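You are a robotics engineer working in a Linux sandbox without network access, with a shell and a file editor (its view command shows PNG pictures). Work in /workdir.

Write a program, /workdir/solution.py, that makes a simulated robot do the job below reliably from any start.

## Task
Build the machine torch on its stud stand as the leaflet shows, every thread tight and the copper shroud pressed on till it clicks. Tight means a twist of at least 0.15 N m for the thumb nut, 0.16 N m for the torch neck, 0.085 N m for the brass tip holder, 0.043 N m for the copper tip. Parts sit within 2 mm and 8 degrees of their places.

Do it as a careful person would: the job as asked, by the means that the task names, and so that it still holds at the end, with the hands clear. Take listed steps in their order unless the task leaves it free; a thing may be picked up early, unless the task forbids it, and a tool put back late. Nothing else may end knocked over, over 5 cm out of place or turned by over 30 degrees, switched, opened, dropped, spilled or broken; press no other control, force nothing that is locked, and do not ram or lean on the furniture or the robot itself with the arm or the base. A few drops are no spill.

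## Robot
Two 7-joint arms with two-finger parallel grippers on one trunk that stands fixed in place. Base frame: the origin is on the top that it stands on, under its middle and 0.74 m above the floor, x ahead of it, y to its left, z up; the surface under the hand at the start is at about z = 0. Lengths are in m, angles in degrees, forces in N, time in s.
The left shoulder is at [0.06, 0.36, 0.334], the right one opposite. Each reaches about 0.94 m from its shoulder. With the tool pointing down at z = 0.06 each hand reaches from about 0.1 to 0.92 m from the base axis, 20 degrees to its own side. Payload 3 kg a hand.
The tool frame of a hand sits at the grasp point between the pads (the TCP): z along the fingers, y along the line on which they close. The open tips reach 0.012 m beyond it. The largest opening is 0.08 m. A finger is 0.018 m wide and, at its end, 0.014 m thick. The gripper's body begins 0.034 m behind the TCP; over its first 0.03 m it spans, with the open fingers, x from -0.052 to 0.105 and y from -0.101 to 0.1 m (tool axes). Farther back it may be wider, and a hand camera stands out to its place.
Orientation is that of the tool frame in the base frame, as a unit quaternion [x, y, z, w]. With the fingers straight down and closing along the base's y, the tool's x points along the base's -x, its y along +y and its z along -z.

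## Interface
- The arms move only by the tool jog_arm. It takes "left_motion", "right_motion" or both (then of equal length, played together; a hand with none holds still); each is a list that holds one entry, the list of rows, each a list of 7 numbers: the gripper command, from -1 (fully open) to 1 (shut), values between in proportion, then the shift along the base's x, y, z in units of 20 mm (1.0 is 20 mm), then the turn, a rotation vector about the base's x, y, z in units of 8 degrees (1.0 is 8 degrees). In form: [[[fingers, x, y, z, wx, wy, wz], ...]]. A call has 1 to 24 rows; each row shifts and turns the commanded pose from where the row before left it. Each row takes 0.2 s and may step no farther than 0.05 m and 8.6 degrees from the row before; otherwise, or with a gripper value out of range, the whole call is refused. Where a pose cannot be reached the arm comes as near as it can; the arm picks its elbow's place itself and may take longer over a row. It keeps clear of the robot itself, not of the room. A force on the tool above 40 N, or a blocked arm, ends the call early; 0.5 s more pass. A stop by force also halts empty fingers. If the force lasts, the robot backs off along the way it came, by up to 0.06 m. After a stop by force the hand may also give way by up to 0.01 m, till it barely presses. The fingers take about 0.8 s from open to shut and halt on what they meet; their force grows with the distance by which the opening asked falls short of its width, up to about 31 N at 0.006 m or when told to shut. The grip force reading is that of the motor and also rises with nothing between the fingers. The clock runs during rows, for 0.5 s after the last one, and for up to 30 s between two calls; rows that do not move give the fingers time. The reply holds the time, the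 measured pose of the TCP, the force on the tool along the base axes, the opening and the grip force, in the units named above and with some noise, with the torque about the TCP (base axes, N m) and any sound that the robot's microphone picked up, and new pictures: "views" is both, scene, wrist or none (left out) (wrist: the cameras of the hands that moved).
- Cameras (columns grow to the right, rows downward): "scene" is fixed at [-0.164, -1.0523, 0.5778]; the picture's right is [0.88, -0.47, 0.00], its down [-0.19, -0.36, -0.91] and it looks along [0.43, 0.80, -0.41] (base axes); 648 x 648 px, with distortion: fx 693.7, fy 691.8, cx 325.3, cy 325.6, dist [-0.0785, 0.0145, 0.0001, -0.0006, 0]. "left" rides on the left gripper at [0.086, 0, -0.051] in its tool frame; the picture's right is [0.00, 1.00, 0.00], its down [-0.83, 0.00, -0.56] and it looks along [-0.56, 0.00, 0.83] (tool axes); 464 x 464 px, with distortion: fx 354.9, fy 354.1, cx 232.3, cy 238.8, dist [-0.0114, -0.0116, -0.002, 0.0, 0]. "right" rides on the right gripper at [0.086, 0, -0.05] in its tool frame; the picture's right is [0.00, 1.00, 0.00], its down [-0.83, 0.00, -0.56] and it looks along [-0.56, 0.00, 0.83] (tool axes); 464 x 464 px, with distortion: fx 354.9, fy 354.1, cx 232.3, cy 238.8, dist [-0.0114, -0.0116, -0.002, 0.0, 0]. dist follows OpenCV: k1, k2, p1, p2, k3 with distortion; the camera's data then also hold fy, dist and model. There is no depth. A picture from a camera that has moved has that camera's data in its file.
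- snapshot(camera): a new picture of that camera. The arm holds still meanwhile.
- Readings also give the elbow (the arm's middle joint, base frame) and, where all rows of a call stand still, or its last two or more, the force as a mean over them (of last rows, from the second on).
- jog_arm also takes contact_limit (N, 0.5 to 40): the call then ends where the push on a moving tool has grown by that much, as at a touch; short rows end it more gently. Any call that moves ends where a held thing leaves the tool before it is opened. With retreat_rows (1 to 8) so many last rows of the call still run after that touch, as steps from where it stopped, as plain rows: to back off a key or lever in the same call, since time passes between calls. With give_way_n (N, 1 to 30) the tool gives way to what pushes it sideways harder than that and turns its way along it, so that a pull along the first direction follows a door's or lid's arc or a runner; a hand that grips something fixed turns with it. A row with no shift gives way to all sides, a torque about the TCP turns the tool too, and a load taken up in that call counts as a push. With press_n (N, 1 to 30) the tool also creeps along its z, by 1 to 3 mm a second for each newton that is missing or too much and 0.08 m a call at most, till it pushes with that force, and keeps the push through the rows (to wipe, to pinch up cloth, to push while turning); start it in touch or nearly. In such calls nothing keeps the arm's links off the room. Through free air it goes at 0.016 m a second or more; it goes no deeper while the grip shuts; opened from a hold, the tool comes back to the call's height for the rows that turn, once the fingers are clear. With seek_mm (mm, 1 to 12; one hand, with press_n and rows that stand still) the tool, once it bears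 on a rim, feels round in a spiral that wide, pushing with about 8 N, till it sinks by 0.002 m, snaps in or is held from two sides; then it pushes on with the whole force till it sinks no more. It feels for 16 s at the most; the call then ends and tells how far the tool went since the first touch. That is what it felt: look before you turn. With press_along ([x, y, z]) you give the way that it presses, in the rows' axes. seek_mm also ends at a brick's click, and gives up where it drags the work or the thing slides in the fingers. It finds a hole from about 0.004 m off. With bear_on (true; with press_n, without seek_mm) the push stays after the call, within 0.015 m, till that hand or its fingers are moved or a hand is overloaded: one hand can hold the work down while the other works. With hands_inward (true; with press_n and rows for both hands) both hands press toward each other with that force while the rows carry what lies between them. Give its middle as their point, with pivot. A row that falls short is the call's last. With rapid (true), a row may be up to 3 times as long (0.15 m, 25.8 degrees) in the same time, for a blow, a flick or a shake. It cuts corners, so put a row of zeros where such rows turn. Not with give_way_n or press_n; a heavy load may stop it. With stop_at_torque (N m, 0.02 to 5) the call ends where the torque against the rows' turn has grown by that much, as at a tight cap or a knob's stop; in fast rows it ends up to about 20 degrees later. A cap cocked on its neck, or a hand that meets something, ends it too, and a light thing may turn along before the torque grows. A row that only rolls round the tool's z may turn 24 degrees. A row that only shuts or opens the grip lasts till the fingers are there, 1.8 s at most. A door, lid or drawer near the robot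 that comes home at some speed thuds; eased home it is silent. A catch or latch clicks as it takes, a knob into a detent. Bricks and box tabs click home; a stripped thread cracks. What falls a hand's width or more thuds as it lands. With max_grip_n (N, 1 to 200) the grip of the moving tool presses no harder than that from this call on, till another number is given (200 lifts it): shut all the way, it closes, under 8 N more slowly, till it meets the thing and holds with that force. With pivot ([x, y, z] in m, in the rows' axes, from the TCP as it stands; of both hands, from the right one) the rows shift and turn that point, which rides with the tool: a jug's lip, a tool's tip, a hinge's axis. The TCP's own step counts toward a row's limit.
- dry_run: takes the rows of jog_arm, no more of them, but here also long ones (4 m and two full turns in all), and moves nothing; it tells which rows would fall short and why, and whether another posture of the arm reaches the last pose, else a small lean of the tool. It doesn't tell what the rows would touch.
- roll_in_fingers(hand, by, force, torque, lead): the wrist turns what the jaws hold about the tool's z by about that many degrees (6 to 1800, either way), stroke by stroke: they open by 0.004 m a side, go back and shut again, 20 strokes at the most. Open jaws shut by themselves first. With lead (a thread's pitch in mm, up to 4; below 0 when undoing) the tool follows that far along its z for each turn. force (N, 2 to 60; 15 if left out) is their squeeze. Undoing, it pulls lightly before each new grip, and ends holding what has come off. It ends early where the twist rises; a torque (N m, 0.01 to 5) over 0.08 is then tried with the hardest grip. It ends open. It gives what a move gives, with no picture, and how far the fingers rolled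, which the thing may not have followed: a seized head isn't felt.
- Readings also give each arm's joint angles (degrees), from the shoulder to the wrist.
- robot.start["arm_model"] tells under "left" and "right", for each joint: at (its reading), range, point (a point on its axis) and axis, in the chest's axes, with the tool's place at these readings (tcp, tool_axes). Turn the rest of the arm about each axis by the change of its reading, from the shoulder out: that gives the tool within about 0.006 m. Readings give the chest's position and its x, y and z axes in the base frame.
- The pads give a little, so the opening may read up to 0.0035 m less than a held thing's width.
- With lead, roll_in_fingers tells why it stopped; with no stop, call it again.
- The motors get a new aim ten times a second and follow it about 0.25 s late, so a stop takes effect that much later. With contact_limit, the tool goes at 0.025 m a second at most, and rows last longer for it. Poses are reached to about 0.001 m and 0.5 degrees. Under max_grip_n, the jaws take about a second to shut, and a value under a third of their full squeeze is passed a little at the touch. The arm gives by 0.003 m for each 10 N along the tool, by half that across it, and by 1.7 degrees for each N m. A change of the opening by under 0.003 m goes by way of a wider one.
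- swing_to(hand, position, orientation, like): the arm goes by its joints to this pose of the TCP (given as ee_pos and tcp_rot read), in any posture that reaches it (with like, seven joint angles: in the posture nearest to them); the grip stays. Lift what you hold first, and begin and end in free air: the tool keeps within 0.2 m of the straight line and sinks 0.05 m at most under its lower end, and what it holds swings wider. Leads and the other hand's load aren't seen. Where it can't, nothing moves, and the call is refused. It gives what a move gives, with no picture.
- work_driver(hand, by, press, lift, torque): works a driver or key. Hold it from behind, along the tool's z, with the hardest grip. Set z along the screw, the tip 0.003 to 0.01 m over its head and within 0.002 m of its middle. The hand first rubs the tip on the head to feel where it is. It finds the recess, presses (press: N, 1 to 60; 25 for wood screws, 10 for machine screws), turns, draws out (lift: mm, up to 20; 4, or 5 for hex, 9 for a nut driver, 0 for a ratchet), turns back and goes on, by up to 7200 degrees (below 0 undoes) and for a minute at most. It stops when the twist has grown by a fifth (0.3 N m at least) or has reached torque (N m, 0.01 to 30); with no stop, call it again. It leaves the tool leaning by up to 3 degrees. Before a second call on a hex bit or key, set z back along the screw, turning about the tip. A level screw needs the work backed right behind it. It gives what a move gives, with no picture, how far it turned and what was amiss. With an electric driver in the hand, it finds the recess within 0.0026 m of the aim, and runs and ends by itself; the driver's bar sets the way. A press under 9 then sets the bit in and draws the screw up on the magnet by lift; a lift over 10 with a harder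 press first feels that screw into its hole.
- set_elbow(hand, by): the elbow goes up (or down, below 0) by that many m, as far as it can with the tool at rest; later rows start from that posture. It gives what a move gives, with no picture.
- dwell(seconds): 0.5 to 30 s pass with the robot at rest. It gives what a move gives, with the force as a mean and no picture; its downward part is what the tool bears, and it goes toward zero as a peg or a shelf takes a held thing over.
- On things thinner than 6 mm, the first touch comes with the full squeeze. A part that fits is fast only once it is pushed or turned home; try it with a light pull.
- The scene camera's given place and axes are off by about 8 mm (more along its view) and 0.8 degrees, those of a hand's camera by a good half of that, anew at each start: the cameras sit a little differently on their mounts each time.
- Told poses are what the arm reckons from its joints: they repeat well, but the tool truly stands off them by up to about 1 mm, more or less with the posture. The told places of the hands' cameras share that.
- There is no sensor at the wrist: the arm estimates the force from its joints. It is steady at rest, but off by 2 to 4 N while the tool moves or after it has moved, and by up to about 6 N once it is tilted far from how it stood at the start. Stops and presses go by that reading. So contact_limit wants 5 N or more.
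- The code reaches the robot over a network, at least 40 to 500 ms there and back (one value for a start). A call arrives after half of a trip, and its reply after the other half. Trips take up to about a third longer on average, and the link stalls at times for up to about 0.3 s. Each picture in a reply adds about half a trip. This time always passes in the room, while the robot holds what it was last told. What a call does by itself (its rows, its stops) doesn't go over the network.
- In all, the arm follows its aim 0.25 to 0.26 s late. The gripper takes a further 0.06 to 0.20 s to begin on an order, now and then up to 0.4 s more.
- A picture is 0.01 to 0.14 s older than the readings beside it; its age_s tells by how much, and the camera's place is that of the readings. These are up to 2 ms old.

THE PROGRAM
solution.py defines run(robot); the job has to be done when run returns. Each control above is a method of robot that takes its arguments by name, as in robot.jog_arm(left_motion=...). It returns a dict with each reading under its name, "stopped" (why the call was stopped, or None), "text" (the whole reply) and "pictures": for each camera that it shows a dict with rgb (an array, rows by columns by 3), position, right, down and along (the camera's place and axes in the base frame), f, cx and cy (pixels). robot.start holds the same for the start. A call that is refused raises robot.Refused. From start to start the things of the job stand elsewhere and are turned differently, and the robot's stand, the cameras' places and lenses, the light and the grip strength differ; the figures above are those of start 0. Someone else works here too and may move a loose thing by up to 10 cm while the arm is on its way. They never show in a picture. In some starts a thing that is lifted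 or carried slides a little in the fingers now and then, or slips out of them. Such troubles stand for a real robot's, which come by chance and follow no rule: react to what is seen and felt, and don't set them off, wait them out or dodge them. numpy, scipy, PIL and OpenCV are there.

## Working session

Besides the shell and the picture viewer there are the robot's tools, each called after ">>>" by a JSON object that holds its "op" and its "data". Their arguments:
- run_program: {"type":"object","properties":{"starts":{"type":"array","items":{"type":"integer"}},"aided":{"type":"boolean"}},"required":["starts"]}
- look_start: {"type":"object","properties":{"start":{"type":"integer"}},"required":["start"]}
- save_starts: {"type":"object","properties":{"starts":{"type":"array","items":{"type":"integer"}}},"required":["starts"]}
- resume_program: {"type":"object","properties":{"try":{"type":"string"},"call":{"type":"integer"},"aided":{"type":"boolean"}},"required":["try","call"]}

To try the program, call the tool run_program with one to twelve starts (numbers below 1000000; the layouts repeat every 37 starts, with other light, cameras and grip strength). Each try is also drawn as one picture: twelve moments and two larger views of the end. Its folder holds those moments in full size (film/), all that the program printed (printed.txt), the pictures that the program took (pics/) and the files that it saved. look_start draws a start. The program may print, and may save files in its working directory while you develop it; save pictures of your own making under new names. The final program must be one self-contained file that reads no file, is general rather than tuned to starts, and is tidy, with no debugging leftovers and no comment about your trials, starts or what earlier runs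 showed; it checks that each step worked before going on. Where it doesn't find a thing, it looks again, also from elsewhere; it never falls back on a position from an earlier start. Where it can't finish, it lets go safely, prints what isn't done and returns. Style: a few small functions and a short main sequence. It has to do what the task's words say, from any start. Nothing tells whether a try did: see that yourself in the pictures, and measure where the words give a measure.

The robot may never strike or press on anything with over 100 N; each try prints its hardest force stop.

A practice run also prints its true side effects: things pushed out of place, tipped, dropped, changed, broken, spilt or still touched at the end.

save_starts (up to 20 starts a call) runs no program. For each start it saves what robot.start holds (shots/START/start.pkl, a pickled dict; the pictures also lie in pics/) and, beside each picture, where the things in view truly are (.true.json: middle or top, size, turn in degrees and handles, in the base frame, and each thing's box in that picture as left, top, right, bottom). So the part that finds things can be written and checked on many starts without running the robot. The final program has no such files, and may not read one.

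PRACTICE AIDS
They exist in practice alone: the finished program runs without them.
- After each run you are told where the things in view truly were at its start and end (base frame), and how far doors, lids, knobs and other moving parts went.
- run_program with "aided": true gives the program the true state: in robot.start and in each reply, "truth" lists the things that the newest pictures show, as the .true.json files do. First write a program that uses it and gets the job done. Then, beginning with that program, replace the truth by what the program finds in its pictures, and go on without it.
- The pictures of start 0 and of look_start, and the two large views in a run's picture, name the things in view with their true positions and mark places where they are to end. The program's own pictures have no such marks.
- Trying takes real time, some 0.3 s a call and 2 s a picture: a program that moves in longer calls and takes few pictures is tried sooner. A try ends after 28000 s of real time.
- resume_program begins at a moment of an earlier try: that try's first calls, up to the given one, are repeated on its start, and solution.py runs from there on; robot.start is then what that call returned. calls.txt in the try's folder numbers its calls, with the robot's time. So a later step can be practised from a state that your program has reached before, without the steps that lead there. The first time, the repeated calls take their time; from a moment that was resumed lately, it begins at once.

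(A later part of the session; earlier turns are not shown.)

```bash
cd /workdir && cat src/d_arm.py src/e_eyes.py dev/e7.py dev/harness.py
```

```text
# ------------------------------------------------------------------ arms

def balls(xs, ys, zs, r):
    return [(x * MM, y * MM, z * MM, r * MM) for x in xs for y in ys for z in zs]


HAND_BALLS = np.array(
    balls((-9, 9), range(-88, 89, 16), (-46,), 13) + balls((0,), range(-80, 81, 20), (-62, -82), 23)
    + balls((-41,), (-12, 0, 12), (-44, -56), 13) + balls((92,), (0,), (-56,), 24) + balls((55,), (0,), (-74,), 14)
    + balls((0,), (0,), (-130, -165, -200, -240), 47) + balls((0,), (60,), (-123,), 30))
FINGER_BALLS = np.array(
    balls((-6, 0, 6), (3, 7, 11), (9,), 3) + balls((-8, 0, 8), (0.5,), (11.5,), 0.5) + balls((-5, 5), (4, 10), (3, -4), 4.3)
    + balls((-4, 4), (12,), (-13,), 6.5) + balls((-4, 4), (16,), (-21,), 6.5) + balls((-4, 4), (20,), (-29,), 6.5))
POST_BALLS = np.array(balls((0,), (0,), (20, 60), 50) + balls((50,), (0,), (80,), 35)
                      + balls((-10,), (0,), range(100, 900, 40), 32))
LINK_RADII = np.array([80, 88, 64, 64, 62, 62, 62, 60, 60, 60, 60, 60, 58, 58, 58, 40, 40, 40, 53, 56]) * MM
TRUNK_LINKS, WRIST_LINKS = 10, 15   # balls before the first never meet the table; the hand may meet them
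ELBOWS = np.array([[-0.7 * bend, 15, bend, 120, 0, 50, 0] for bend in (0, -35, 35, -75, 75)]
                  + [[side * 10, 25, side * 10, 150, side * 145, -10, 0] for side in (-1, 1)])   # wrist turned over


def gripper_balls(gap):
    finger = FINGER_BALLS + [0, gap / 2, 0, 0]
    return np.vstack([finger, finger * [1, -1, 1, 1], HAND_BALLS])


def ball_gap(a, ra, b, rb):
    """The least gap between two sets of balls, for each posture of a batch."""
    square = (a * a).sum(-1)[..., :, None] + (b * b).sum(-1)[..., None, :] - 2 * a @ np.swapaxes(b, -1, -2)
    return (np.sqrt(np.maximum(square, 0)) - ra[:, None] - rb).min(axis=(-1, -2))


class Chain:
    """The kinematics of one arm, for batches of postures (joint angles in degrees)."""

    def __init__(self, model, chest):
        self.zero = np.array(model["at"])
        self.low, self.high = np.array(model["range"]).T
        self.points = apply(chest, model["point"])
        self.axes = unit(np.array(model["axis"]) @ chest[:3, :3].T)
        x, _, z = np.array(model["tool_axes"])
        self.tool = chest @ frame(model["tcp"], z, x)

    def forward(self, Q):
        """Tool poses, joint points and joint axes."""
        turns = np.radians(np.atleast_2d(Q) - self.zero)[:, :, None, None]
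        T = np.tile(np.eye(4), (len(turns), 1, 1))
        points, axes = [], []
        for i, (point, axis) in enumerate(zip(self.points, self.axes)):
            points.append(T[:, :3, :3] @ point + T[:, :3, 3])
            axes.append(T[:, :3, :3] @ axis)
            K = np.zeros((4, 4))
            K[:3, :3], K[:3, 3] = np.cross(np.eye(3), axis), np.cross(point, axis)
            T = T @ (np.eye(4) + np.sin(turns[:, i]) * K + (1 - np.cos(turns[:, i])) * (K @ K))
        return T @ self.tool, np.stack(points, 1), np.stack(axes, 1)

    def solve(self, goals, Q, rounds=4, free=False):
        """Postures near Q that reach the goals, and which of them do. If free, the last joint may wrap round."""
        Q = np.array(Q, float)
        for i in range(rounds + 1):
            T, points, axes = self.forward(Q)
            twist = Rotation.from_matrix(goals[:, :3, :3] @ np.swapaxes(T[:, :3, :3], 1, 2)).as_rotvec()
            error = np.hstack([goals[:, :3, 3] - T[:, :3, 3], 0.3 * twist])
            if i == rounds:
                break
            J = np.concatenate([np.cross(axes, T[:, None, :3, 3] - points), 0.3 * axes], axis=2)
            eased = J * np.array([1, 1, 0.05 if free else 1, 1, 1, 1, 1])[:, None]
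            square = np.swapaxes(J, 1, 2) @ eased + 1e-4 * np.eye(6)
            step = np.degrees(eased @ np.linalg.solve(square, error[..., None]))[..., 0]
            Q += step * np.minimum(1, 35 / np.maximum(np.abs(step).max(1, keepdims=True), 1e-9))
            Q[:, :6] = np.clip(Q[:, :6], self.low[:6] + 2, self.high[:6] - 2)
        if free:
            middle = (self.low[6] + self.high[6]) / 2
            Q[:, 6] = (Q[:, 6] - middle + 180) % 360 - 180 + middle
        return Q, (np.linalg.norm(error, axis=1) < 0.4 * MM) & (self.slack(Q) > 1.5)

    def slack(self, Q):
        return np.minimum(Q - self.low, self.high - Q).min(-1)

    def postures(self, goals, seeds=ELBOWS):
        """Postures for each goal, one from each seed that leads there: (index of the goal, posture)."""
        index = np.repeat(np.arange(len(goals)), len(seeds))
        wrist = goals[index, :3, 3] - 0.2 * goals[index, :3, 2] - self.points[1]
        Q = np.tile(seeds, (len(goals), 1))
        Q[:, 0] += np.degrees(np.arctan2(wrist[:, 1], wrist[:, 0])) * self.axes[0, 2]
        T = self.forward(Q)[0]
        x = np.einsum("nij,ni->nj", T[:, :3, :3], goals[index, :3, 0])
        Q[:, 6] += np.degrees(np.arctan2(x[:, 1], x[:, 0])) * np.sign(self.axes[6] @ self.tool[:3, 2])
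        Q, good = self.solve(goals[index], Q, rounds=18, free=True)
        return index[good], Q[good]

    def links(self, Q):
        """Tool poses and the middles of the balls that stand for the links, from the foot to the wrist."""
        T, P, A = self.forward(Q)
        shoulder, upper, elbow, wrist = P[:, 1], P[:, 2], P[:, 3], P[:, 5]
        fore = wrist + ((elbow - wrist) * A[:, 4]).sum(1, keepdims=True) * A[:, 4]
        foot = shoulder * [1, 1, 0]
        middles = [foot + [0, 0, 0.05], foot + [-0.08, 0, 0.05], foot + 0.14 * UP, foot + 0.21 * UP]
        middles += [shoulder + s * A[:, 1] for s in (-0.07, 0, 0.07)]
        middles += [shoulder + t * (upper - shoulder) for t in (0.35, 0.55, 0.75)]
        middles += [elbow + s * A[:, 3] for s in (-0.055, 0.055)]
        middles += [fore + t * (wrist - fore) for t in (0.15, 0.3, 0.43)]
        middles += [fore + t * (wrist - fore) + 0.075 * A[:, 5] for t in (0.55, 0.7, 0.85)]
        middles += [wrist + s * A[:, 5] for s in (0.08, 0.02)]
        return T, np.stack(middles, 1)


class Arm:
    """One arm: its readings, what it holds, how near it comes to things, and its moves."""

    def __init__(self, cell, side):
        self.cell, self.side = cell, side
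        start = cell.readings
        self.chain = Chain(start["arm_model"][side], pose(start["chest position"], np.array(start["chest axes"]).T))
        self.foot = self.chain.points[1] * [1, 1, 0]
        self.opening = self.gap
        self.load = None        # the held thing, with its pose in the tool frame
        self.mount = np.eye(4)  # the camera's true pose in the frame of its told one
        self.white = None       # the table's colour, as the camera sees it

    def reading(self, name):
        return np.array(self.cell.readings[f"{self.side}_{name}"])

    @property
    def q(self):
        return self.reading("joint angles")

    @property
    def T(self):
        return pose(self.reading("ee_pos"), Rotation.from_quat(self.reading("tcp_rot")).as_matrix())

    @property
    def gap(self):
        return float(self.reading("finger_gap"))

    @property
    def other(self):
        return next(arm for arm in self.cell.arms if arm is not self)

    def body(self, Q, gap, tool=None):
        """Middles and radii of the balls of the links and the gripper."""
        T, links = self.chain.links(Q)
        T = T if tool is None else tool[None]
        hand = gripper_balls(gap)
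        middles = hand[:, :3] @ np.swapaxes(T[:, :3, :3], 1, 2) + T[:, None, :3, 3]
        return np.concatenate([links, middles], axis=1), np.r_[LINK_RADII, hand[:, 3]]

    def robot_gap(self, Q, other_q=None):
        """The gap to the robot's own body, for each posture."""
        P, r = self.body(Q, self.opening)
        big = r > 0.012
        big[len(LINK_RADII):len(LINK_RADII) + 2 * len(FINGER_BALLS):6] = True
        P, r = P[:, big], r[big]
        theirs, their_r = self.other.body(self.other.q if other_q is None else other_q, self.other.opening)
        fixed, fixed_r = np.vstack([theirs[0, big], POST_BALLS[:, :3]]), np.r_[their_r[big], POST_BALLS[:, 3]]
        own = ball_gap(P[:, :TRUNK_LINKS - 1], r[:TRUNK_LINKS - 1], P[:, WRIST_LINKS + 1:], r[WRIST_LINKS + 1:])
        return np.minimum(own, ball_gap(P[:, 7:], r[7:], fixed, fixed_r))

    def room_gap(self, Q, gap=None, skip=()):
        """The gap of the arm and its load to the table and the things on it, for each posture."""
        P, r = self.body(Q, self.opening if gap is None else gap)
        P, r = P[:, TRUNK_LINKS:], r[TRUNK_LINKS:]
        if self.load is not None and self.load not in skip:
            T = self.chain.forward(Q)[0] @ self.load.T
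            skin = self.load.shape.skin
            P = np.concatenate([P, skin @ np.swapaxes(T[:, :3, :3], 1, 2) + T[:, None, :3, 3]], axis=1)
            r = np.r_[r, np.zeros(len(skin))]
        return (self.cell.distance(P, skip, 0.1) - r).min(1)

    # -- moves

    def rows(self, goal, speed=1.0):
        T = self.T
        shift, twist = goal[:3, 3] - T[:3, 3], turn_of(goal[:3, :3] @ T[:3, :3].T)
        n = max(1, math.ceil(max(np.linalg.norm(shift) / 0.03, np.linalg.norm(twist) / 8) / speed))
        return [[1 - self.opening / 0.04, *(shift / n / 0.02).tolist(), *(twist / n / 8).tolist()]] * n

    def jog(self, rows, **options):
        for i in range(0, len(rows), 24):
            reply = self.cell.call("jog_arm", **{self.side + "_motion": [rows[i:i + 24]]}, **options)
            if reply["stopped"]:
                break
        return reply

    def slide(self, goal, speed=1.0, **options):
        """Goes straight to the goal."""
        return self.jog(self.rows(goal, speed), **options)

    def set_fingers(self, opening, **options):
        self.opening = float(np.clip(opening, 0, 0.08))
        return self.jog([[1 - self.opening / 0.04, 0, 0, 0, 0, 0, 0]], **options)

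    def follow(self, Q, goals, steps=5):
        """The postures in which the arm gets from Q straight to the goals, and which of them it reaches."""
        T = self.chain.forward(Q)[0]
        twist = Rotation.from_matrix(goals[:, :3, :3] @ np.swapaxes(T[:, :3, :3], 1, 2)).as_rotvec()
        good, trail = np.ones(len(T), bool), []
        for t in np.linspace(0, 1, steps + 1)[1:]:
            between = T + t * (goals - T)
            between[:, :3, :3] = Rotation.from_rotvec(t * twist).as_matrix() @ T[:, :3, :3]
            Q, reached = self.chain.solve(between, np.atleast_2d(Q), rounds=3)
            good &= reached
            trail.append(Q)
        return np.stack(trail, 1), good

    def ways_down(self, goals, rise, gap, skip):
        """Postures from which the arm goes straight down by rise to the goals: (index of the goal, posture, cost)."""
        index, Q = self.chain.postures(goals)
        if len(Q):
            above = goals[index].copy()
            above[:, 2, 3] += rise
            trail, good = self.follow(Q, above, 3)
            index, Q, top = index[good], Q[good], trail[good, -1]
        if not len(Q):
            return index, Q, np.zeros(0)
        links = self.chain.links(Q)[1][:, TRUNK_LINKS:]
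        room = (self.cell.distance(links, skip, 0.1) - LINK_RADII[TRUNK_LINKS:]).min(1)
        near = np.minimum(self.robot_gap(Q), self.robot_gap(top))
        cost = self.effort(top) + np.maximum(0, 12 - self.chain.slack(Q)) / 6 + np.maximum(0, 0.04 - near) * 50
        good = (room > 0.008) & (near > 0.012) & (self.chain.slack(Q) > 3)
        return index[good], top[good], cost[good]

    def margin(self, Q):
        """By how much the postures keep clearer than a free move needs."""
        return np.minimum(self.room_gap(Q) - 0.02, self.robot_gap(Q) - 0.02)

    def leg_is_clear(self, a, b):
        Q = np.linspace(a, b, 3 + int(np.abs(b - a).max() / 2.5))
        T = self.chain.forward(Q)[0]
        z, margin = T[:, 2, 3], self.margin(Q)
        from_end = [np.linalg.norm(T[:, :3, 3] - T[i, :3, 3], axis=1) for i in (0, -1)]
        need = np.minimum(0, np.minimum(margin[0] + 0.2 * from_end[0], margin[-1] + 0.2 * from_end[1]) - 0.002)
        return (margin >= need).all() and z.min() > min(z[0], z[-1]) - 0.04

    def stations(self, q):
        """Postures above q, by way of which the arm may leave or reach it."""
        T = self.chain.forward(q)[0][0]
        toward = unit((self.foot + [0.35, 0, 0] - T[:3, 3]) * [1, 1, 0])
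        goals = np.array([shifted(T, h * (UP + k * toward)) for h in (0.04, 0.08, 0.14, 0.22, 0.32) for k in (0, 0.6)])
        trail, good = self.follow(np.tile(q, (len(goals), 1)), goals)
        return [s for s in trail[good, -1] if self.margin(s)[0] > 0 and self.leg_is_clear(q, s)]

    def route(self, goal):
        """Postures that lead to the goal by clear legs, or None."""
        q = self.q
        if self.leg_is_clear(q, goal):
            return [goal]
        starts, ends = [q] + self.stations(q), [goal] + self.stations(goal)
        pairs = sorted(((i, j) for i in range(len(starts)) for j in range(len(ends))), key=lambda ij: max(ij) + sum(ij))
        for i, j in pairs[1:40]:
            if self.leg_is_clear(starts[i], ends[j]):
                return [starts[i]] * (i > 0) + [ends[j]] * (j > 0) + [goal]
        middle = (starts[-1] + ends[-1]) / 2 + [0, -15, 0, -15, 0, 15, 0]
        vias = middle + np.random.default_rng(0).normal(0, 25, (80, 7))
        for via in vias[(self.chain.slack(vias) > 5) & (self.margin(vias) > 0)]:
            if self.leg_is_clear(starts[-1], via) and self.leg_is_clear(via, ends[-1]):
                return starts[1:][-1:] + [via] + ends[1:][-1:] + [goal]
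        return None

    def travel(self, goal):
        """Swings to the posture by a clear way. Tells whether it got there."""
        route = self.route(goal)
        if route is None:
            return False
        for end in route:
            q = self.q
            legs = math.ceil(np.abs((end - q) / [50, 50, 50, 50, 70, 70, 150]).max())
            for stop in np.linspace(q, end, legs + 1)[1:]:
                T = self.chain.forward(stop)[0][0]
                try:
                    reply = self.cell.call("swing_to", hand=self.side, position=T[:3, 3].tolist(), like=stop.tolist(),
                                           orientation=Rotation.from_matrix(T[:3, :3]).as_quat().tolist())
                except self.cell.robot.Refused:
                    return False
                if reply["stopped"]:
                    return False
        return True

    def effort(self, Q):
        """What speaks against each posture: a long way, a joint near its end, the elbow far to one side."""
        way = np.abs((Q - self.q) * [1, 1, 1, 1, 0.6, 0.6, 0.35]).max(1)
        return way / 100 + np.maximum(0, 12 - self.chain.slack(Q)) / 12 + np.abs(Q[:, 2]) / 80

    def go_to_any(self, goals, costs=None):
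        """Travels to the easiest of the goals that is clear. Gives its index, or None."""
        goals = np.array(goals)
        index, Q = self.chain.postures(goals)
        trail, near = self.follow(np.tile(self.q, (len(goals), 1)), goals)
        index, Q = np.r_[index, np.flatnonzero(near)], np.vstack([Q, trail[near, -1]])
        if not len(Q):
            return None
        cost = self.effort(Q) + (0 if costs is None else np.asarray(costs)[index])
        cost[self.margin(Q) < -0.005] = np.inf
        for k in np.argsort(cost)[:5]:
            if np.isfinite(cost[k]) and self.travel(Q[k]):
                return index[k]
        return None

    def rest(self, point):
        """A posture that is out of the way while the other arm works at the point."""
        toward = math.degrees(math.atan2(point[1] - self.foot[1], point[0] - self.foot[0])) * self.chain.axes[0, 2]
        return np.array([np.clip(toward - 110, -150, -50), 0, 0, 135, 0, 45, -45])

    def make_room(self, point):
        rest = self.rest(point)
        if np.abs(self.q - rest)[1:4].max() > 15 or self.q[0] > rest[0] + 12:
            if not self.travel(np.r_[rest[:6], self.q[6]]) and not self.travel(rest):
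                raise Failed(f"the {self.side} arm finds no way to its resting place")


class Cell:
    """The robot and what is known of the things around it."""

    def __init__(self, robot):
        self.robot, self.readings = robot, dict(robot.start)
        self.things = []
        self.arms = [Arm(self, "left"), Arm(self, "right")]

    def call(self, name, **arguments):
        reply = getattr(self.robot, name)(**arguments)
        self.readings.update(reply)
        return reply

    def hand_gap(self, tools, gap, skip=(), within=0.012):
        """How near a gripper with that opening comes to the table and the things, at each of the tool poses."""
        hand = gripper_balls(gap)
        P = hand[:, :3] @ np.swapaxes(tools[:, :3, :3], 1, 2) + tools[:, None, :3, 3]
        small = hand[:, 3] < 0.01
        return np.minimum(within, np.minimum(
            (self.distance(P[:, small], skip, within + 0.007) - hand[small, 3]).min(1),
            (self.distance(P[:, ~small], skip, within + 0.05) - hand[~small, 3]).min(1) - 0.002))

    def distance(self, P, skip=(), within=0.05):
        """How far the points are from the table, the wall behind it and the things."""
        gaps = [thing.distance(P, within) for thing in self.things if thing not in skip]
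        return np.min(gaps + [P[..., 2], 0.74 - P[..., 0]], axis=0)

# ------------------------------------------------------------------ looking

CAMERA = frame([0.0861, 0, -0.0501], [-0.5626, 0, 0.8267], [0, 1, 0])   # in the tool frame


def sight(bearing, dip):
    return heading(bearing) * math.cos(math.radians(dip)) - UP * math.sin(math.radians(dip))


def viewpoint(target, bearing, dip, distance, roll=0):
    """The tool pose whose camera looks at the target along that bearing and dip."""
    along = sight(bearing, dip)
    return frame(target - distance * along, along, turn(along, roll) @ heading(bearing + 90)) @ inv(CAMERA)


def look(arm):
    """A picture of the arm's camera, with the robot's own parts masked."""
    view = View(arm.cell.call("snapshot", camera=arm.side)["pictures"][arm.side], arm)
    bodies = [each.body(each.q, each.gap, each.T) for each in arm.cell.arms]
    P = np.vstack([middles[0] for middles, _ in bodies] + [POST_BALLS[:, :3]])
    radii = np.concatenate([radii for _, radii in bodies] + [POST_BALLS[:, 3]])
    local = apply(inv(view.T), P)
    for i in np.argsort(-local[:, 2]):
        (x, y, depth), radius = local[i], radii[i]
        if depth > 1.3 * radius and max(abs(x), abs(y)) < 0.7 * depth + radius:
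            centre = view.project(P[i]).round().astype(int).tolist()
            cv2.circle(view.robot, centre, round((radius + MM) * view.focal[0] / depth), round(depth / MM), -1)
    return view


def marks(view):
    """Rays (camera frame) and descriptors of the marks of print in the view."""
    green = cv2.GaussianBlur(view.rgb[..., 1].astype(np.float32), (0, 0), 0.7)
    grey = np.clip(green * 150 / np.percentile(green, 90), 0, 255).astype(np.uint8)
    points, descriptors = cv2.SIFT_create(contrastThreshold=0.02, enable_precise_upscale=True).detectAndCompute(
        grey, (view.robot == 9999).astype(np.uint8))
    if len(points) < 2:
        return np.zeros((0, 3)), np.zeros((0, 128), np.float32)
    return view.rays([p.pt for p in points]), descriptors


def shared_marks(a, b):
    """Rays of the marks on one plane that both views show."""
    pairs = [(m[0].queryIdx, m[0].trainIdx) for m in cv2.BFMatcher().knnMatch(a[1], b[1], k=2)
             if len(m) == 2 and m[0].distance < 0.75 * m[1].distance]
    if len(pairs) < 20:
        return np.zeros((2, 0, 3))
    rays = np.array([a[0][[i for i, _ in pairs]], b[0][[j for _, j in pairs]]])
    good = cv2.findHomography(rays[0, :, :2].copy(), rays[1, :, :2].copy(), cv2.RANSAC, 1 / 355)[1][:, 0] > 0
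    return rays[:, good & (good.sum() >= 18)]


def solve_print(views, matches, arms):
    """Corrects the cameras' mounts so that the print lies on one plane in all views. Gives its points and normal."""
    def on_plane(x):
        mounts = {arm: nudged(np.eye(4), x[6 * k:6 * k + 6]) for k, arm in enumerate(arms)}
        cameras = [view.told @ mounts[view.arm] for view in views]
        points, errors = [], [x[:12] / np.tile(np.repeat([0.01, 0.02], 3), 2)]
        for i, j, (a, b) in matches:
            rays, eye = a @ cameras[i][:3, :3].T, cameras[i][:3, 3]
            points.append(eye + rays * ((1 - eye @ x[12:]) / (rays @ x[12:]))[:, None])
            seen = apply(inv(cameras[j]), points[-1])
            errors.append(355 * (seen[:, :2] / seen[:, 2:] - b[:, :2]).ravel() * min(1, 6 / math.sqrt(len(a))))
        return np.concatenate(errors), np.vstack(points), mounts

    x = least_squares(lambda x: on_plane(x)[0], np.r_[np.zeros(12), 1.9, 0, -1], loss="soft_l1", x_scale="jac").x
    _, points, mounts = on_plane(x)
    for arm in arms:
        arm.mount = mounts[arm]
    for view in views:
        view.T = view.told @ view.arm.mount
    return points, unit(x[12:])


def read_leaflet(cell):
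    """Both cameras look at the leaflet from all round: that tells how they sit on the hands, and where it stands."""
    views, found, matches = [], [], []
    target = np.array([0.58, 0.0, 0.12])
    for arm in cell.arms:
        arm.other.make_room(target)
        outward = np.sign(arm.foot[1])
        for bearing, dip, distance, roll, aside in ((0, 40, 0.42, 0, 0), (-25, 40, 0.40, 70, 0), (10, 45, 0.27, 0, 0.08),
                                                    (-35, 45, 0.30, -70, -0.08), (0, 50, 0.26, 90, -0.08),
                                                    (20, 40, 0.38, -90, 0.05), (-10, 62, 0.3, 180, 0)):
            goals = [viewpoint(target + [0, aside * outward, 0], bearing * outward, dip + more, distance + back, roll * outward)
                     for more in (0, 10, 20) for back in (0, 0.05, 0.1)]
            if arm.go_to_any(goals, np.arange(9) / 2) is None:
                continue
            views.append(look(arm))
            found.append(marks(views[-1]))
            matches += [(len(found) - 1, j, shared_marks(found[-1], found[j])) for j in range(len(found) - 1)]
            matches = [match for match in matches if match[2].size]
            if len(views) <= 3 and matches:
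                rays = matches[-1][2][0] @ views[matches[-1][0]].T[:3, :3].T
                eye = views[matches[-1][0]].eye
                target[1] = np.median(eye[1] + rays[:, 1] * (target[0] - eye[0]) / rays[:, 0])
    if any(sum(views[i].arm is arm for i, _, _ in matches) < 4 for arm in cell.arms):
        raise Failed("the leaflet is not in sight")
    points, normal = solve_print(views, matches, cell.arms)
    across = unit(np.cross(UP, normal))
    middle = np.median(points, axis=0)
    middle += across * (np.percentile(points @ across, [0.5, 99.5]).mean() - middle @ across)
    slope = np.cross(normal, across)
    return Thing("leaflet", frame(middle + slope * (0.13 - middle[2]) / slope[2], normal, slope)), views


def table_colour(views):
    """The commonest colour in the views."""
    rgb = np.concatenate([view.rgb[:340:4, ::4].reshape(-1, 3) for view in views]) + 1.0
    colour = np.median(rgb, axis=0)
    for tolerance in (0.3, 0.15, 0.1, 0.07):
        off = np.log(rgb / colour)
        colour = np.median(rgb[(np.ptp(off, axis=1) < tolerance) & (np.abs(off[:, 1]) < 0.4)], axis=0)
    return colour


def look_at(arm, target, bearing, dip, distance):
    """A view of the target from about that side, as a list; empty if the arm finds no place for it."""
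    options = grid(np.array([0, -25, 25]), np.array([0, -12, 12]), np.array([0, 0.04]), np.arange(0, 360, 45))
    goals = [viewpoint(target, bearing + b, dip + d, distance + back, roll) for b, d, back, roll in options]
    return [] if arm.go_to_any(goals, np.abs(options) @ [0.04, 0.08, 20, 0]) is None else [look(arm)]


def survey(cell, offset=0.0):
    """Pictures of the whole table top, in two rows."""
    views = []
    for arm in sorted(cell.arms, key=lambda arm: -arm.q[0]):
        arm.other.make_room(arm.foot * 0.2 + 0.3 * X)
        side, own = np.sign(arm.foot[1]), []
        for x, bearing, ys in ((0.39, 0, np.arange(4)), (0.22, 180, np.arange(4)[::-1] + 0.5 * side)):
            for y in side * (0.08 + 0.16 * ys) + offset - 0.04:
                own += look_at(arm, np.array([x, y, 0.01]), bearing, 66, 0.29)
        arm.white = table_colour(own) if arm.white is None else arm.white
        views += own
    return views
def run(robot):
    robot=Logged(robot); cell=Cell(robot); clutter=Thing('clutter',pose([0.3,0,0])); cell.things=[clutter,Thing("leaflet's strip",pose([0.57,0,0]))]
    note('CAL'); leaflet,views=read_leaflet(cell)
    cell.things=[leaflet,clutter]
    note('SURVEY'); survey(cell); checkpoint(cell,'survey')

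# ---- development harness
import pickle as _pk, time as _tm, os as _os, sys as _sys, traceback as _tb
np.set_printoptions(precision=4,suppress=True,linewidth=220)
class Logged:
    def __init__(s,robot,n=0):
        s._r=robot; s.Refused=robot.Refused; s.start=robot.start; s.n=n; s.t0=_tm.time(); s.f=open('calls.pkl','wb'); s.txt=open('log.txt','w',buffering=1)
        _pk.dump(('start',{},dict(robot.start),n),s.f); globals()['note']=s.note
    def note(s,*a): print(*a,file=s.txt)
    def __getattr__(s,name):
        fn=getattr(s._r,name)
        def call(**kw):
            short={k:(f'{len(v[0])}x{np.round(v[0][0],3).tolist()}' if k.endswith('motion') else np.round(v,3).tolist() if isinstance(v,(list,float)) else v) for k,v in kw.items() if k!='orientation'}
            if name=='swing_to': short=kw['hand']+str(np.round(kw['like']).astype(int).tolist())
            try: r=fn(**kw)
            except s.Refused as e:
                s.note(f'#- {name} {short} REFUSED {e}'); raise
            s.n+=1
            _pk.dump((name,kw,dict(r),s.n),s.f); s.f.flush()
            h=kw.get('hand') or ('left' if 'left_motion' in kw else 'right' if 'right_motion' in kw else None)
            o=''
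            if h and name!='dry_run' or name=='dwell':
                for h in ([h] if h else ['left','right']):
                    o+=f" p={r.get(h+'_ee_pos')} F={r.get(h+'_wrist_force')} M={r.get(h+'_moment')} g={r.get(h+'_finger_gap')} {r.get(h+'_grasp_force')}N"
            extra={k:v for k,v in r.items() if k not in('text','pictures','truth','time_s','stopped','arm_model','taken') and not k.startswith(('left_','right_','chest','left joints','right joints','stopped in'))}
            more=[l for l in r['text'].split('\n') if l.strip() and not l.startswith(('time_s','left_','right_','chest','stopped in','left joints','right joints')) and l.split(':')[0] not in extra] if name!='snapshot' else ''
            s.note(f"#{s.n} t={r.get('time_s')} rt={_tm.time()-s.t0:.0f} {name} {short}{o} {('STOP '+str(r['stopped']).split('; the commanded')[0].replace('the force on the tool changed by as much as was asked','TOUCH').replace('stopped in row ','')) if r['stopped'] else ''} {extra or ''} {more or ''}")
            return r
        return call
import copyreg as _cr
class _P(_pk.Pickler):
    def persistent_id(s,o):
        if isinstance(o,Logged): return 'robot'
        if isinstance(o,type) and globals().get(o.__name__) is o and o.__module__==Cell.__module__: return o.__name__
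    def reducer_override(s,o):
        if not isinstance(o,(type,Logged)) and globals().get(type(o).__name__) is type(o) and type(o).__module__==Cell.__module__: return (_cr._reconstructor,(type(o),object,None),o.__dict__)
        return NotImplemented
def checkpoint(cell,name,**extra):
    with open(f'state_{cell.robot.n}.pkl','wb') as f: _P(f).dump((cell,extra))
    cell.robot.note('CHECKPOINT',name,cell.robot.n)
def restore(robot,run,n):
    class U(_pk.Unpickler):
        def persistent_load(s,k): return robot if k=='robot' else globals()[k]
    return U(open(f'/workdir/runs/{run}/state_{n}.pkl','rb')).load()
def note(*a): pass
```

```bash
cd /workdir && cat dev/x.py dev/data.py dev/tfind.py dev/tf.sh dev/off.py dev/truth.py dev/load.py dev/viz.py dev/lg.sh dev/sh.py
```

```text
DOWN=np.diag([-1.0,1,-1])
TCPZ={'insulating plate':13,'spring housing':15,'neck plate':25,'die spring':28,'thumb nut':17.5,'torch neck':66,'insulator ring':13,'brass tip holder':20,'gas diffuser':18,'copper tip':21,'copper shroud':30}
WIDTH={'insulating plate':50.2,'spring housing':50.2,'neck plate':50.2,'die spring':11.4,'thumb nut':21.9,'torch neck':27.1,'insulator ring':19.7,'brass tip holder':12.9,'gas diffuser':20.7,'copper tip':9.9,'copper shroud':27.1}
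def from_truth(cell,truth):
    for t in truth:
        c=np.array(t['centre']); s=np.array(t['size'])*1000; k=t['name']
        if k=='leaflet': continue
        if 'board' in k:
            SHAPES[k]=Shape([slab('blue',0,12,s[0],s[1],6)]); cell.things.append(Thing(k,pose(c*[1,1,0],turn(UP,t['yaw'])))); continue
        cell.things.append(Thing(k,pose([c[0],c[1],t['foot_top_z'][0]],turn(UP,t['yaw']))))
    ins=[t for t in truth if t['name']=='insulating plate'][0]
    cell.things.append(Thing('stand',pose([0.29,ins['centre'][1]-0.195,0],turn(UP,90))))
def support(t,views):
    s=0
    for v in views:
        P,xy,n=v.edges_of(t)
        if len(P)>4:
            o,c=v.find_edges(xy,n,2); s+=(c*np.exp(-o**2)-0.3).sum()
    return s
def close_ups(arm,target,dist,n=2,dips=(50,60,70)):
    V=[];B=[]
    for i in range(n):
        opts=[(b,d,dd) for b in range(0,360,30) for d in dips for dd in (0,0.03) if all(abs((b-o+180)%360-180)>=60 for o in B)]
        k=arm.go_to_any([viewpoint(target,b,d,dist+dd) for b,d,dd in opts],[abs(d-dips[0])/30+dd*30 for b,d,dd in opts])
        if k is None: break
        B.append(opts[k][0]); V.append(look(arm))
    return V
def show(t): return f"{t.kind} {(t.T[:3,3]*1000).round(2)} axis {t.axis.round(4)} yaw {math.degrees(math.atan2(t.T[1,0],t.T[0,0])):.2f}"
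def pick(cell,arm,t):
    big='plate' in t.kind or 'housing' in t.kind
    note('LOOK',t.kind); V=close_ups(arm,t.middle,0.19 if big else 0.15)
    H=[fit(Thing(t.kind,t.T@pose(R=turn(UP,a))),V,(8,5,3,3,2,2,1.5)) for a in ((0,15,30,45) if 'holder' in t.kind else (0,))]
    f=max(H,key=lambda h:support(h,V)); note('truth',show(t)); note('fit',show(f)); t.T=f.T
    t.T=pose(f.middle,shortest_turn(f.axis,UP)@f.T[:3,:3])@pose([0,0,-t.shape.height/2])
    w=WIDTH[t.kind]*MM; gap=min(0.08,w+0.012)
    yaws=(0,180) if big else range(0,360,60) if 'holder' in t.kind else range(0,360,15)
    G=np.array([pose(R=turn(UP,y+(90 if 'holder' in t.kind else 0)))@pose([-0.014 if big and 'neck' not in t.kind else 0,0,TCPZ[t.kind]*MM],DOWN) for y in yaws])
    tools=t.T@G; room=cell.hand_gap(tools,gap,[t]); ok=np.flatnonzero(room>0.0002)
    index,Q,cost=arm.ways_down(tools[ok],0.05,gap,[t]); cost=cost+(0.012-room[ok][index])*150
    arm.set_fingers(gap)
    for k in np.argsort(cost)[:4]:
        if arm.travel(Q[k]): break
    else: raise Failed('no grasp')
    goal=tools[ok][index[k]]; note('GRASP',room[ok][index[k]]); v=look(arm); note('pre',show(fit(t,[v],spread=(.005,.005,1e-4,1e-3,1e-3,.1))))
    arm.slide(shifted(goal,0.006*UP)); arm.slide(goal,contact_limit=8)
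    arm.set_fingers(0,max_grip_n=200 if big or 'neck' in t.kind else 15)
    cell.things.remove(t); arm.load=Thing(t.kind,inv(arm.T)@t.T); arm.load.T[1,3]=0
    look(arm); arm.slide(shifted(arm.T,0.06*UP)); note('HELD',show(arm.load)); look(arm)
def watch(arm,point,bearings=None):
    opts=[(b,d,r,dist) for b in range(0,360,20) for d in (0,10,20,30,40) for r in (0,180) for dist in (0.2,0.24,0.28)]
    y=arm.other.T[:3,1]
    k=arm.go_to_any([viewpoint(point,b,d,dist,r) for b,d,r,dist in opts],[d/20+dist*20+abs(abs(heading(b)@y)-0.8)*3 for b,d,r,dist in opts])
    note('WATCH',None if k is None else opts[k]); look(arm)
def hover(cell,arm,D,rise,yaws):
    tools=np.array([D@pose(R=turn(UP,y))@inv(arm.load.T) for y in yaws]); gap=arm.gap+0.006
    room=np.min([cell.hand_gap(np.array([shifted(T,h*UP) for T in tools]),gap) for h in (0,0.01,0.02,0.03)],axis=0); note('room',room*1000)
    ok=np.flatnonzero(room>min(0.0002,room.max()-1e-5))
    index,Q,cost=arm.ways_down(tools[ok],rise,gap,[]); cost=cost+(0.012-room[ok][index])*300
    for k in np.argsort(cost)[:4]:
        if arm.travel(Q[k]): return tools[ok][index[k]]
    raise Failed('no way')
def settle(arm,goal):
    for i in range(3):
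        arm.slide(goal); d,a=apart(arm.T,goal)
        if d<0.0003 and a<0.2: break
    note('settled',(arm.T[:3,3]-goal[:3,3])*1000,turn_of(arm.T[:3,:3]@goal[:3,:3].T))
def boards(cell):
    SHAPES['b1']=Shape([slab('blue',0,12,262,235,6)]); SHAPES['b2']=Shape([slab('blue',0,12,202,220,6)])
    if not any(t.kind=='b2' for t in cell.things): cell.things.append(Thing('b2',pose([0.354,-0.241,0],turn(UP,-93))))
def get(cell,kind,done=()): return [t for t in cell.things if t.kind==kind and t.score!=9][0]
def arm_for(cell,t):
    for arm in sorted(cell.arms,key=lambda a:abs(np.linalg.norm(t.T[:3,3]-a.foot)-0.52)): arm.other.park(); return arm
def leave(cell,arm,D,open_by=0.008,rise=0.06):
    arm.set_fingers(arm.gap+open_by); cell.things.append(Thing(arm.load.kind,D,9)); arm.load=None; arm.slide(shifted(arm.T,rise*UP)); look(arm)
def lower(cell,arm,goal,drop,limit=6):
    settle(arm,shifted(goal,drop*UP)); look(arm); checkpoint(cell,'hover '+arm.load.kind,goal=goal)
    r=arm.slide(shifted(goal,-0.003*UP),contact_limit=limit); note('DEPTH',(arm.T[:3,3]-goal[:3,3])*1000); look(arm)
    if arm.T[2,3]-goal[2,3]>0.004:
        arm.jog([[1,0,0,0,0,0,0]]*2,press_n=8,seek_mm=3); note('DEPTH',(arm.T[:3,3]-goal[:3,3])*1000); look(arm)
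def twist(arm,deg,lead=0,per=24,still=0,**o):
    n=math.ceil(abs(deg)/per); z=arm.T[:3,2]
    rows=[[1-arm.opening/0.04,*(z*lead*MM*deg/360/n/0.02).tolist(),*(z*deg/n/8).tolist()]]*n+[[1-arm.opening/0.04,0,0,0,0,0,0]]*still
    R0=arm.T[:3,:3]; r=arm.jog(rows,**o); note('   turned',round(turn_of(arm.T[:3,:3]@R0.T)@z,1),'q',arm.q); return r
def mz(arm,n=12):
    M=[arm.cell.call('jog_arm',**{arm.side+'_motion':[[[1-arm.opening/0.04,0,0,0,0,0,0]]]})[arm.side+'_moment'] for i in range(n)]
    M=np.array(M); note('   MZ',M.mean(0),M.std(0))
def recentre(arm,q7=100):
    "open fingers: elbow back to the middle, wrist wound back"
    T=arm.T; best=None
    goals=np.array([T@pose(R=turn(UP,a)) for a in range(0,360,10)]); i,Q=arm.chain.postures(goals,(-12,))
    k=np.argmin(np.abs(Q[:,6]-q7)); G=goals[i[k]]
    arm.slide(shifted(T,0.03*UP)); arm.cell.call('swing_to',hand=arm.side,position=(G[:3,3]+0.03*UP).tolist(),like=Q[k].tolist(),orientation=Rotation.from_matrix(G[:3,:3]).as_quat().tolist())
    settle(arm,G); note(arm.q)
def profile(arm,n,step,per=5):
    for k in range(n):
        z=arm.T[:3,2]; m=math.ceil(step/per)
        r=arm.jog([[1,0,0,0,*(z*step/m/8).tolist()]]*m)
        note('   P',(k+1)*step,r[arm.side+'_moment'][2],r[arm.side+'_finger_gap'],r[arm.side+'_wrist_force'],r['stopped'] or '',[l for l in r['text'].split('\n') if 'sound' in l or 'heard' in l])
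def hover2(cell,arm,D,rise,yaws=range(0,360,10)):
    tools=np.array([D@pose(R=turn(UP,y))@inv(arm.load.T) for y in yaws]); up=np.array([shifted(T,rise*UP) for T in tools])
    i,Q=arm.chain.postures(up,(-35,-25,-15,0)); c=np.abs(Q[:,6]-100)+np.abs(Q[:,2]+20)*2
    for k in np.argsort(c)[:4]:
        if arm.travel(Q[k]): note(arm.q); return tools[i[k]]
    raise Failed('no way')
def height(arm,kind,z0,span=8):
    v=look(arm); xy=np.array([0.2902,0.0197])
    H=[fit(Thing(kind,pose([*xy,z0+z*MM],turn(UP,a))),[v],(3,2,2,1.5),(3e-4,3e-4,0.01,1e-3,1e-3,0.3)) for z in np.arange(-span,1.5,1.0) for a in ((0,20,40) if 'holder' in kind else (0,))]
    t=max(H,key=lambda h:support(h,[v])); note('HEIGHT',show(t),round(support(t,[v]),1)); return t
def screw(cell,arm,kind,D,lead,stop,strokes=14):
    goal=hover2(cell,arm,D,0.025); settle(arm,shifted(goal,0.004*UP)); look(arm); checkpoint(cell,'hover '+kind,goal=goal)
    arm.slide(shifted(goal,-0.02*UP),contact_limit=5); note('DEPTH',(arm.T[:3,3]-goal[:3,3])*1000); look(arm)
    if arm.T[2,3]-goal[2,3]>-0.0015: arm.jog([[1,0,0,0,0,0,0]]*2,press_n=6,seek_mm=2); note('DEPTH',(arm.T[:3,3]-goal[:3,3])*1000); look(arm)
    w=arm.gap; z=(arm.T@arm.load.T)[2,3]; arm.load=None
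    twist(arm,240,lead,stop_at_torque=stop)
    for k in range(strokes):
        arm.set_fingers(w+0.009); twist(arm,-240); t=height(arm,kind,z,4); z=t.T[2,3]
        arm.set_fingers(0,max_grip_n=20)
        r=twist(arm,240,lead,stop_at_torque=stop)
        if r['stopped']: break
    checkpoint(cell,'seated '+kind)
    arm.set_fingers(w+0.009); twist(arm,-120); t=height(arm,kind,z,4)
    arm.set_fingers(0,max_grip_n=200); profile(arm,16,5)
    arm.set_fingers(w+0.009); t=height(arm,kind,z,4); t.score=9; cell.things.append(t); arm.slide(shifted(arm.T,0.05*UP)); checkpoint(cell,'done '+kind); return t
def drop_on(cell,A,kind,z,entry):
    D=pose([0.2902,0.0197,z]); goal=hover2(cell,A,D,entry-z+0.02); lower(cell,A,goal,entry-z+0.003); return D
"survey data: cell, views, truth"
import glob,json
sys.path.insert(0,'/workdir/dev')
import truth as _truth
def survey_data(run,tags=('SURVEY',)):
    st=sorted(glob.glob(f'/workdir/runs/{run}/state_*.pkl'),key=lambda f:int(f.split('_')[-1][:-4]))[0]
    cell,ex=restore(None,run,int(st.split('_')[-1][:-4]))
    S=[s for s in shots(run) if s[1].startswith(tags)]
    for arm in cell.arms:
        px=np.concatenate([s[3]['rgb'][:340:4,::4].reshape(-1,3) for s in S if s[2]==arm.side]).astype(float)+1
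        m=np.median(px,0)
        for k in range(4):
            d=np.log(px/m); near=(np.ptp(d,axis=1)<0.3/(k+1))&(np.abs(d[:,1])<0.4); m=np.median(px[near],0)
        arm.white=m
    V=views_of(run,cell,[s[0] for s in S])
    seen={}
    for c in calls(run):
        for t in c[2].get('truth',[]): seen[(t['name'],tuple(t['centre']))]=t
    for t in _truth.things(int(run.split('start')[1])%37): seen.setdefault((t['name'],tuple(t['centre'])),t)
    return cell,list(V.values()),list(seen.values())
RUNS=[os.path.basename(r) for r in sorted(glob.glob('/workdir/runs/02[3-5]_*'))]
exec(open('/workdir/dev/off.py').read()); exec(open('/workdir/dev/data.py').read())
T=[]; labs=[]; C=[]
def note(*a): C.append(a[1:])
for run in [r for r in RUNS if len(sys.argv)<2 or r.split('start')[1] in sys.argv[1].split(',')]:
    cell,V,TR=survey_data(run); known=[cell.things[0]]+[Thing("robot's foot",pose(a.foot)) for a in cell.arms]; t00=time.process_time(); line=[]; C.clear()
    take_stock(V,known)
    for kind in list(SHAPES)[:14]:
        ts=[t for t in known if t.kind==kind]; line.append(kind.split()[-1][:5])
        if lacking(kind,known): line.append(f'!!MISSING{lacking(kind,known)}')
        for t in ts:
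            tr=min([x for x in TR if x['name'].endswith(kind)] or [dict(centre=t.middle,tilt=0)],key=lambda x:np.linalg.norm(x['centre']-t.middle))
            d=np.linalg.norm((tr['centre']-t.middle)*[1,1,0.5])*1000; tilt=angle(t.axis,UP); e=abs(tilt-tr['tilt'])
            if kind in TWO_ENDED: e=min(e,abs(180-tilt-tr['tilt']))
            bad=d>5 or e>12 or t.score<0.3
            line.append(f"{t.score*100:.0f}"+(f" !!d={d:.0f} t{tilt:.0f}/{tr['tilt']}" if bad else ''))
            if bad:
                for v in nearest_views(V,t.middle)[:2]: T.append(crop(v,t,128)); labs.append(run[9:]+' '+kind[-8:])
        ru=[c[1] for c in C if c[0]==kind and all(np.linalg.norm(c[2]-t.middle)>0.012 for t in ts)]
        if ru and max(ru)>0.25: line.append(f'[{max(ru)*100:.0f}]')
    print(run[9:],f'{time.process_time()-t00:.0f}s',' '.join(line),flush=True)
if T: sheet(T,os.environ.get('OUT','/tmp/a.png'),12,labs)
#!/bin/bash
cd /workdir; ./mk.sh; export OMP_NUM_THREADS=1 OPENCV_NUM_THREADS=1
rm -f /tmp/p1.png /tmp/p2.png
OUT=/tmp/p1.png python3 dev/${3:-tfind.py} $1 > /tmp/o1 2>&1 & OUT=/tmp/p2.png python3 dev/${3:-tfind.py} $2 > /tmp/o2 2>&1; wait; cat /tmp/o1 /tmp/o2
python3 -c "
import cv2,numpy as np
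I=[i for i in (cv2.imread(f'/tmp/p{k}.png') for k in (1,2)) if i is not None]
if I:
    w=max(i.shape[1] for i in I); cv2.imwrite('/tmp/a.png',np.vstack([np.pad(i,((0,0),(0,w-i.shape[1]),(0,0))) for i in I]))
" 2>/dev/null
"offline access to solution.py and saved states"
import sys,runpy,pickle,time,os; sys.path.insert(0,'/workdir/dev')
from load import *
__name__='<run_path>'
import types; sys.modules['<run_path>']=types.ModuleType('x')
exec(compile(open('/workdir/solution.py').read(),'/workdir/solution.py','exec'))
exec(open('/workdir/dev/viz.py').read())
note=print
def views_of(run,cell,ns=None):
    out={}
    for n,tag,side,p,rd in shots(run):
        if ns is None or n in ns:
            cell.readings.update(rd); arm=[a for a in cell.arms if a.side==side][0]
            cell.call=lambda *a,**k:{'pictures':{side:p}}
            out[n]=look(arm); out[n].tool=arm.T; out[n].gap=arm.gap
    del cell.call
    return out
import json,pickle,os
import numpy as np
def things(s):
    seen={}
    for cam in ('scene','left','right'):
        for t in json.load(open(f'/workdir/shots/{s}/pics/000_{cam}.true.json'))['things']:
            seen[(t['name'],tuple(t['centre']))]=t
    return list(seen.values())
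S=sorted(int(x) for x in os.listdir('/workdir/shots'))
import pickle,re,numpy as np
def calls(run):
    f=open(f'/workdir/runs/{run}/calls.pkl','rb'); L=[]
    while True:
        try: L.append(pickle.load(f))
        except (EOFError,pickle.UnpicklingError): return L
def shots(run):
    "snapshots: (call number, tag line, side, picture, readings)"
    L=calls(run); tags={}; tag=''
    for l in open(f'/workdir/runs/{run}/log.txt'):
        m=re.match(r'#(\d+) ',l)
        if m: tags[int(m.group(1))]=tag
        elif not l.startswith('#'): tag=l.strip()
    rd={}; out=[]
    for n,c in enumerate(L):
        name,kw,r=c[:3]
        if len(c)>3: n=c[3]
        if isinstance(r,str): continue
        rd={**rd,**r}
        if name=='snapshot': out.append((n,tags.get(n,''),kw['camera'],r['pictures'][kw['camera']],rd))
    return out
def draw(view,things,z=3,box=None,gamma=0.8):
    im=np.clip(view.rgb/view.arm.white*0.55,0,1)**gamma*255
    if box is None: box=(0,0,view.size,view.size)
    x0,y0,x1,y1=[int(v) for v in box]
    M=np.array([[z,0,-x0*z+(z-1)/2],[0,z,-y0*z+(z-1)/2]],float)
    im=np.ascontiguousarray(cv2.warpAffine(im,M,(int((x1-x0)*z),int((y1-y0)*z)),flags=cv2.INTER_CUBIC).clip(0,255).astype('uint8')[:,:,::-1])
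    for t in things:
        P,xy,n=view.outline(t)[:3]
        for p in xy@M[:,:2].T+M[:,2]: cv2.circle(im,(int(p[0]*16),int(p[1]*16)),14,(0,255,0),-1,cv2.LINE_AA,4)
    return im
def crop(view,thing,px=300,others=(),half=None):
    c=view.project(thing.middle); h=half or 1.25*math.hypot(thing.shape.radius,thing.shape.height/2)*view.focal[0]/view.depth(thing.middle)+4
    h=int(h)+1; c=c.astype(int)
    return cv2.resize(draw(view,[thing,*others],px/(2*h),(c[0]-h,c[1]-h,c[0]+h,c[1]+h)),(px,px))
def sheet(T,out,cols=6,labels=None):
    T=list(T)
    if labels:
        for m,l in zip(T,labels): cv2.putText(m,str(l),(2,12),0,0.42,(0,255,255),1)
    cols=min(cols,len(T))
    while len(T)%cols: T.append(T[0]*0)
    cv2.imwrite(out,np.vstack([np.hstack(T[i:i+cols]) for i in range(0,len(T),cols)]))
#!/bin/bash
grep -v "swing_to \(left\|right\)\[.*N *$" /workdir/runs/$1/log.txt | sed -e "s/jog_arm //; s/'\(left\|right\)_motion': /\1 /; s/ rt=[0-9]*//; s/ t=None//; s/{'camera': '\([a-z]*\)'}/\1/; s/\"[a-z]* joints allow a turn about the tool's z of: \([^\"]*\)\"//; s/'//g" | cut -c1-${2:-330}
import sys; sys.path.insert(0,'/workdir/dev')
from load import *
import cv2
run=sys.argv[1]; S=shots(run); want=[int(a) for a in sys.argv[2].split(',')] if len(sys.argv)>2 and sys.argv[2]!='all' else [s[0] for s in S]
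z=float(sys.argv[3]) if len(sys.argv)>3 else 1; cols=int(sys.argv[4]) if len(sys.argv)>4 else 3
T=[]
for n,tag,side,p,rd in S:
    if n in want:
        im=(255*(p['rgb'][:,:,::-1]/255.)**0.7).astype('uint8')
        if p['down'][2]>0: im=im[::-1,::-1]
        im=cv2.resize(im,(int(464*z),)*2,interpolation=cv2.INTER_AREA if z<1 else cv2.INTER_CUBIC); cv2.putText(im,f'{n} {side}',(3,14),0,0.5,(0,255,255),1); T.append(im)
cols=min(cols,len(T))
while len(T)%cols: T.append(T[0]*0)
cv2.imwrite('/tmp/a.png',np.vstack([np.hstack(T[i:i+cols]) for i in range(0,len(T),cols)]))
```

```bash
cd /workdir && ls runs shots | head -120; du -sh runs shots; df -h . | tail -1; free -m
```

```text
runs:
004_start1
005_start1
006_start3
006_start33
007_start24
008_start24
009_start24
010_start24
011_start24
012_start24
013_start24
014_start24
015_start24
016_start24
017_start24
018_start24
019_start24
020_start0
020_start1
020_start10
020_start27
020_start31
020_start34
020_start35
020_start8
021_start24
022_start24
023_start0
023_start1
023_start10
023_start11
023_start2
023_start3
023_start4
023_start5
023_start6
023_start7
023_start8
023_start9
024_start12
024_start13
024_start14
024_start16
024_start17
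024_start19
024_start20
024_start21
024_start23
024_start26
024_start27
024_start29
025_start15
025_start18
025_start22
025_start24
025_start25
025_start30
025_start31
025_start32
025_start33
025_start34
025_start35
025_start36

shots:
0
1
10
11
12
13
14
15
16
17
18
19
2
20
21
22
23
24
25
26
27
29
3
30
31
32
33
34
35
36
37
38
39
4
5
6
7
74
75
8
9
1.9G	runs
146M	shots
/dev/vda        252G  3.5G   78G   5% /
               total        used        free      shared  buff/cache   available
Mem:            3984         361        3469          13         379        3622
Swap:              0           0           0
```

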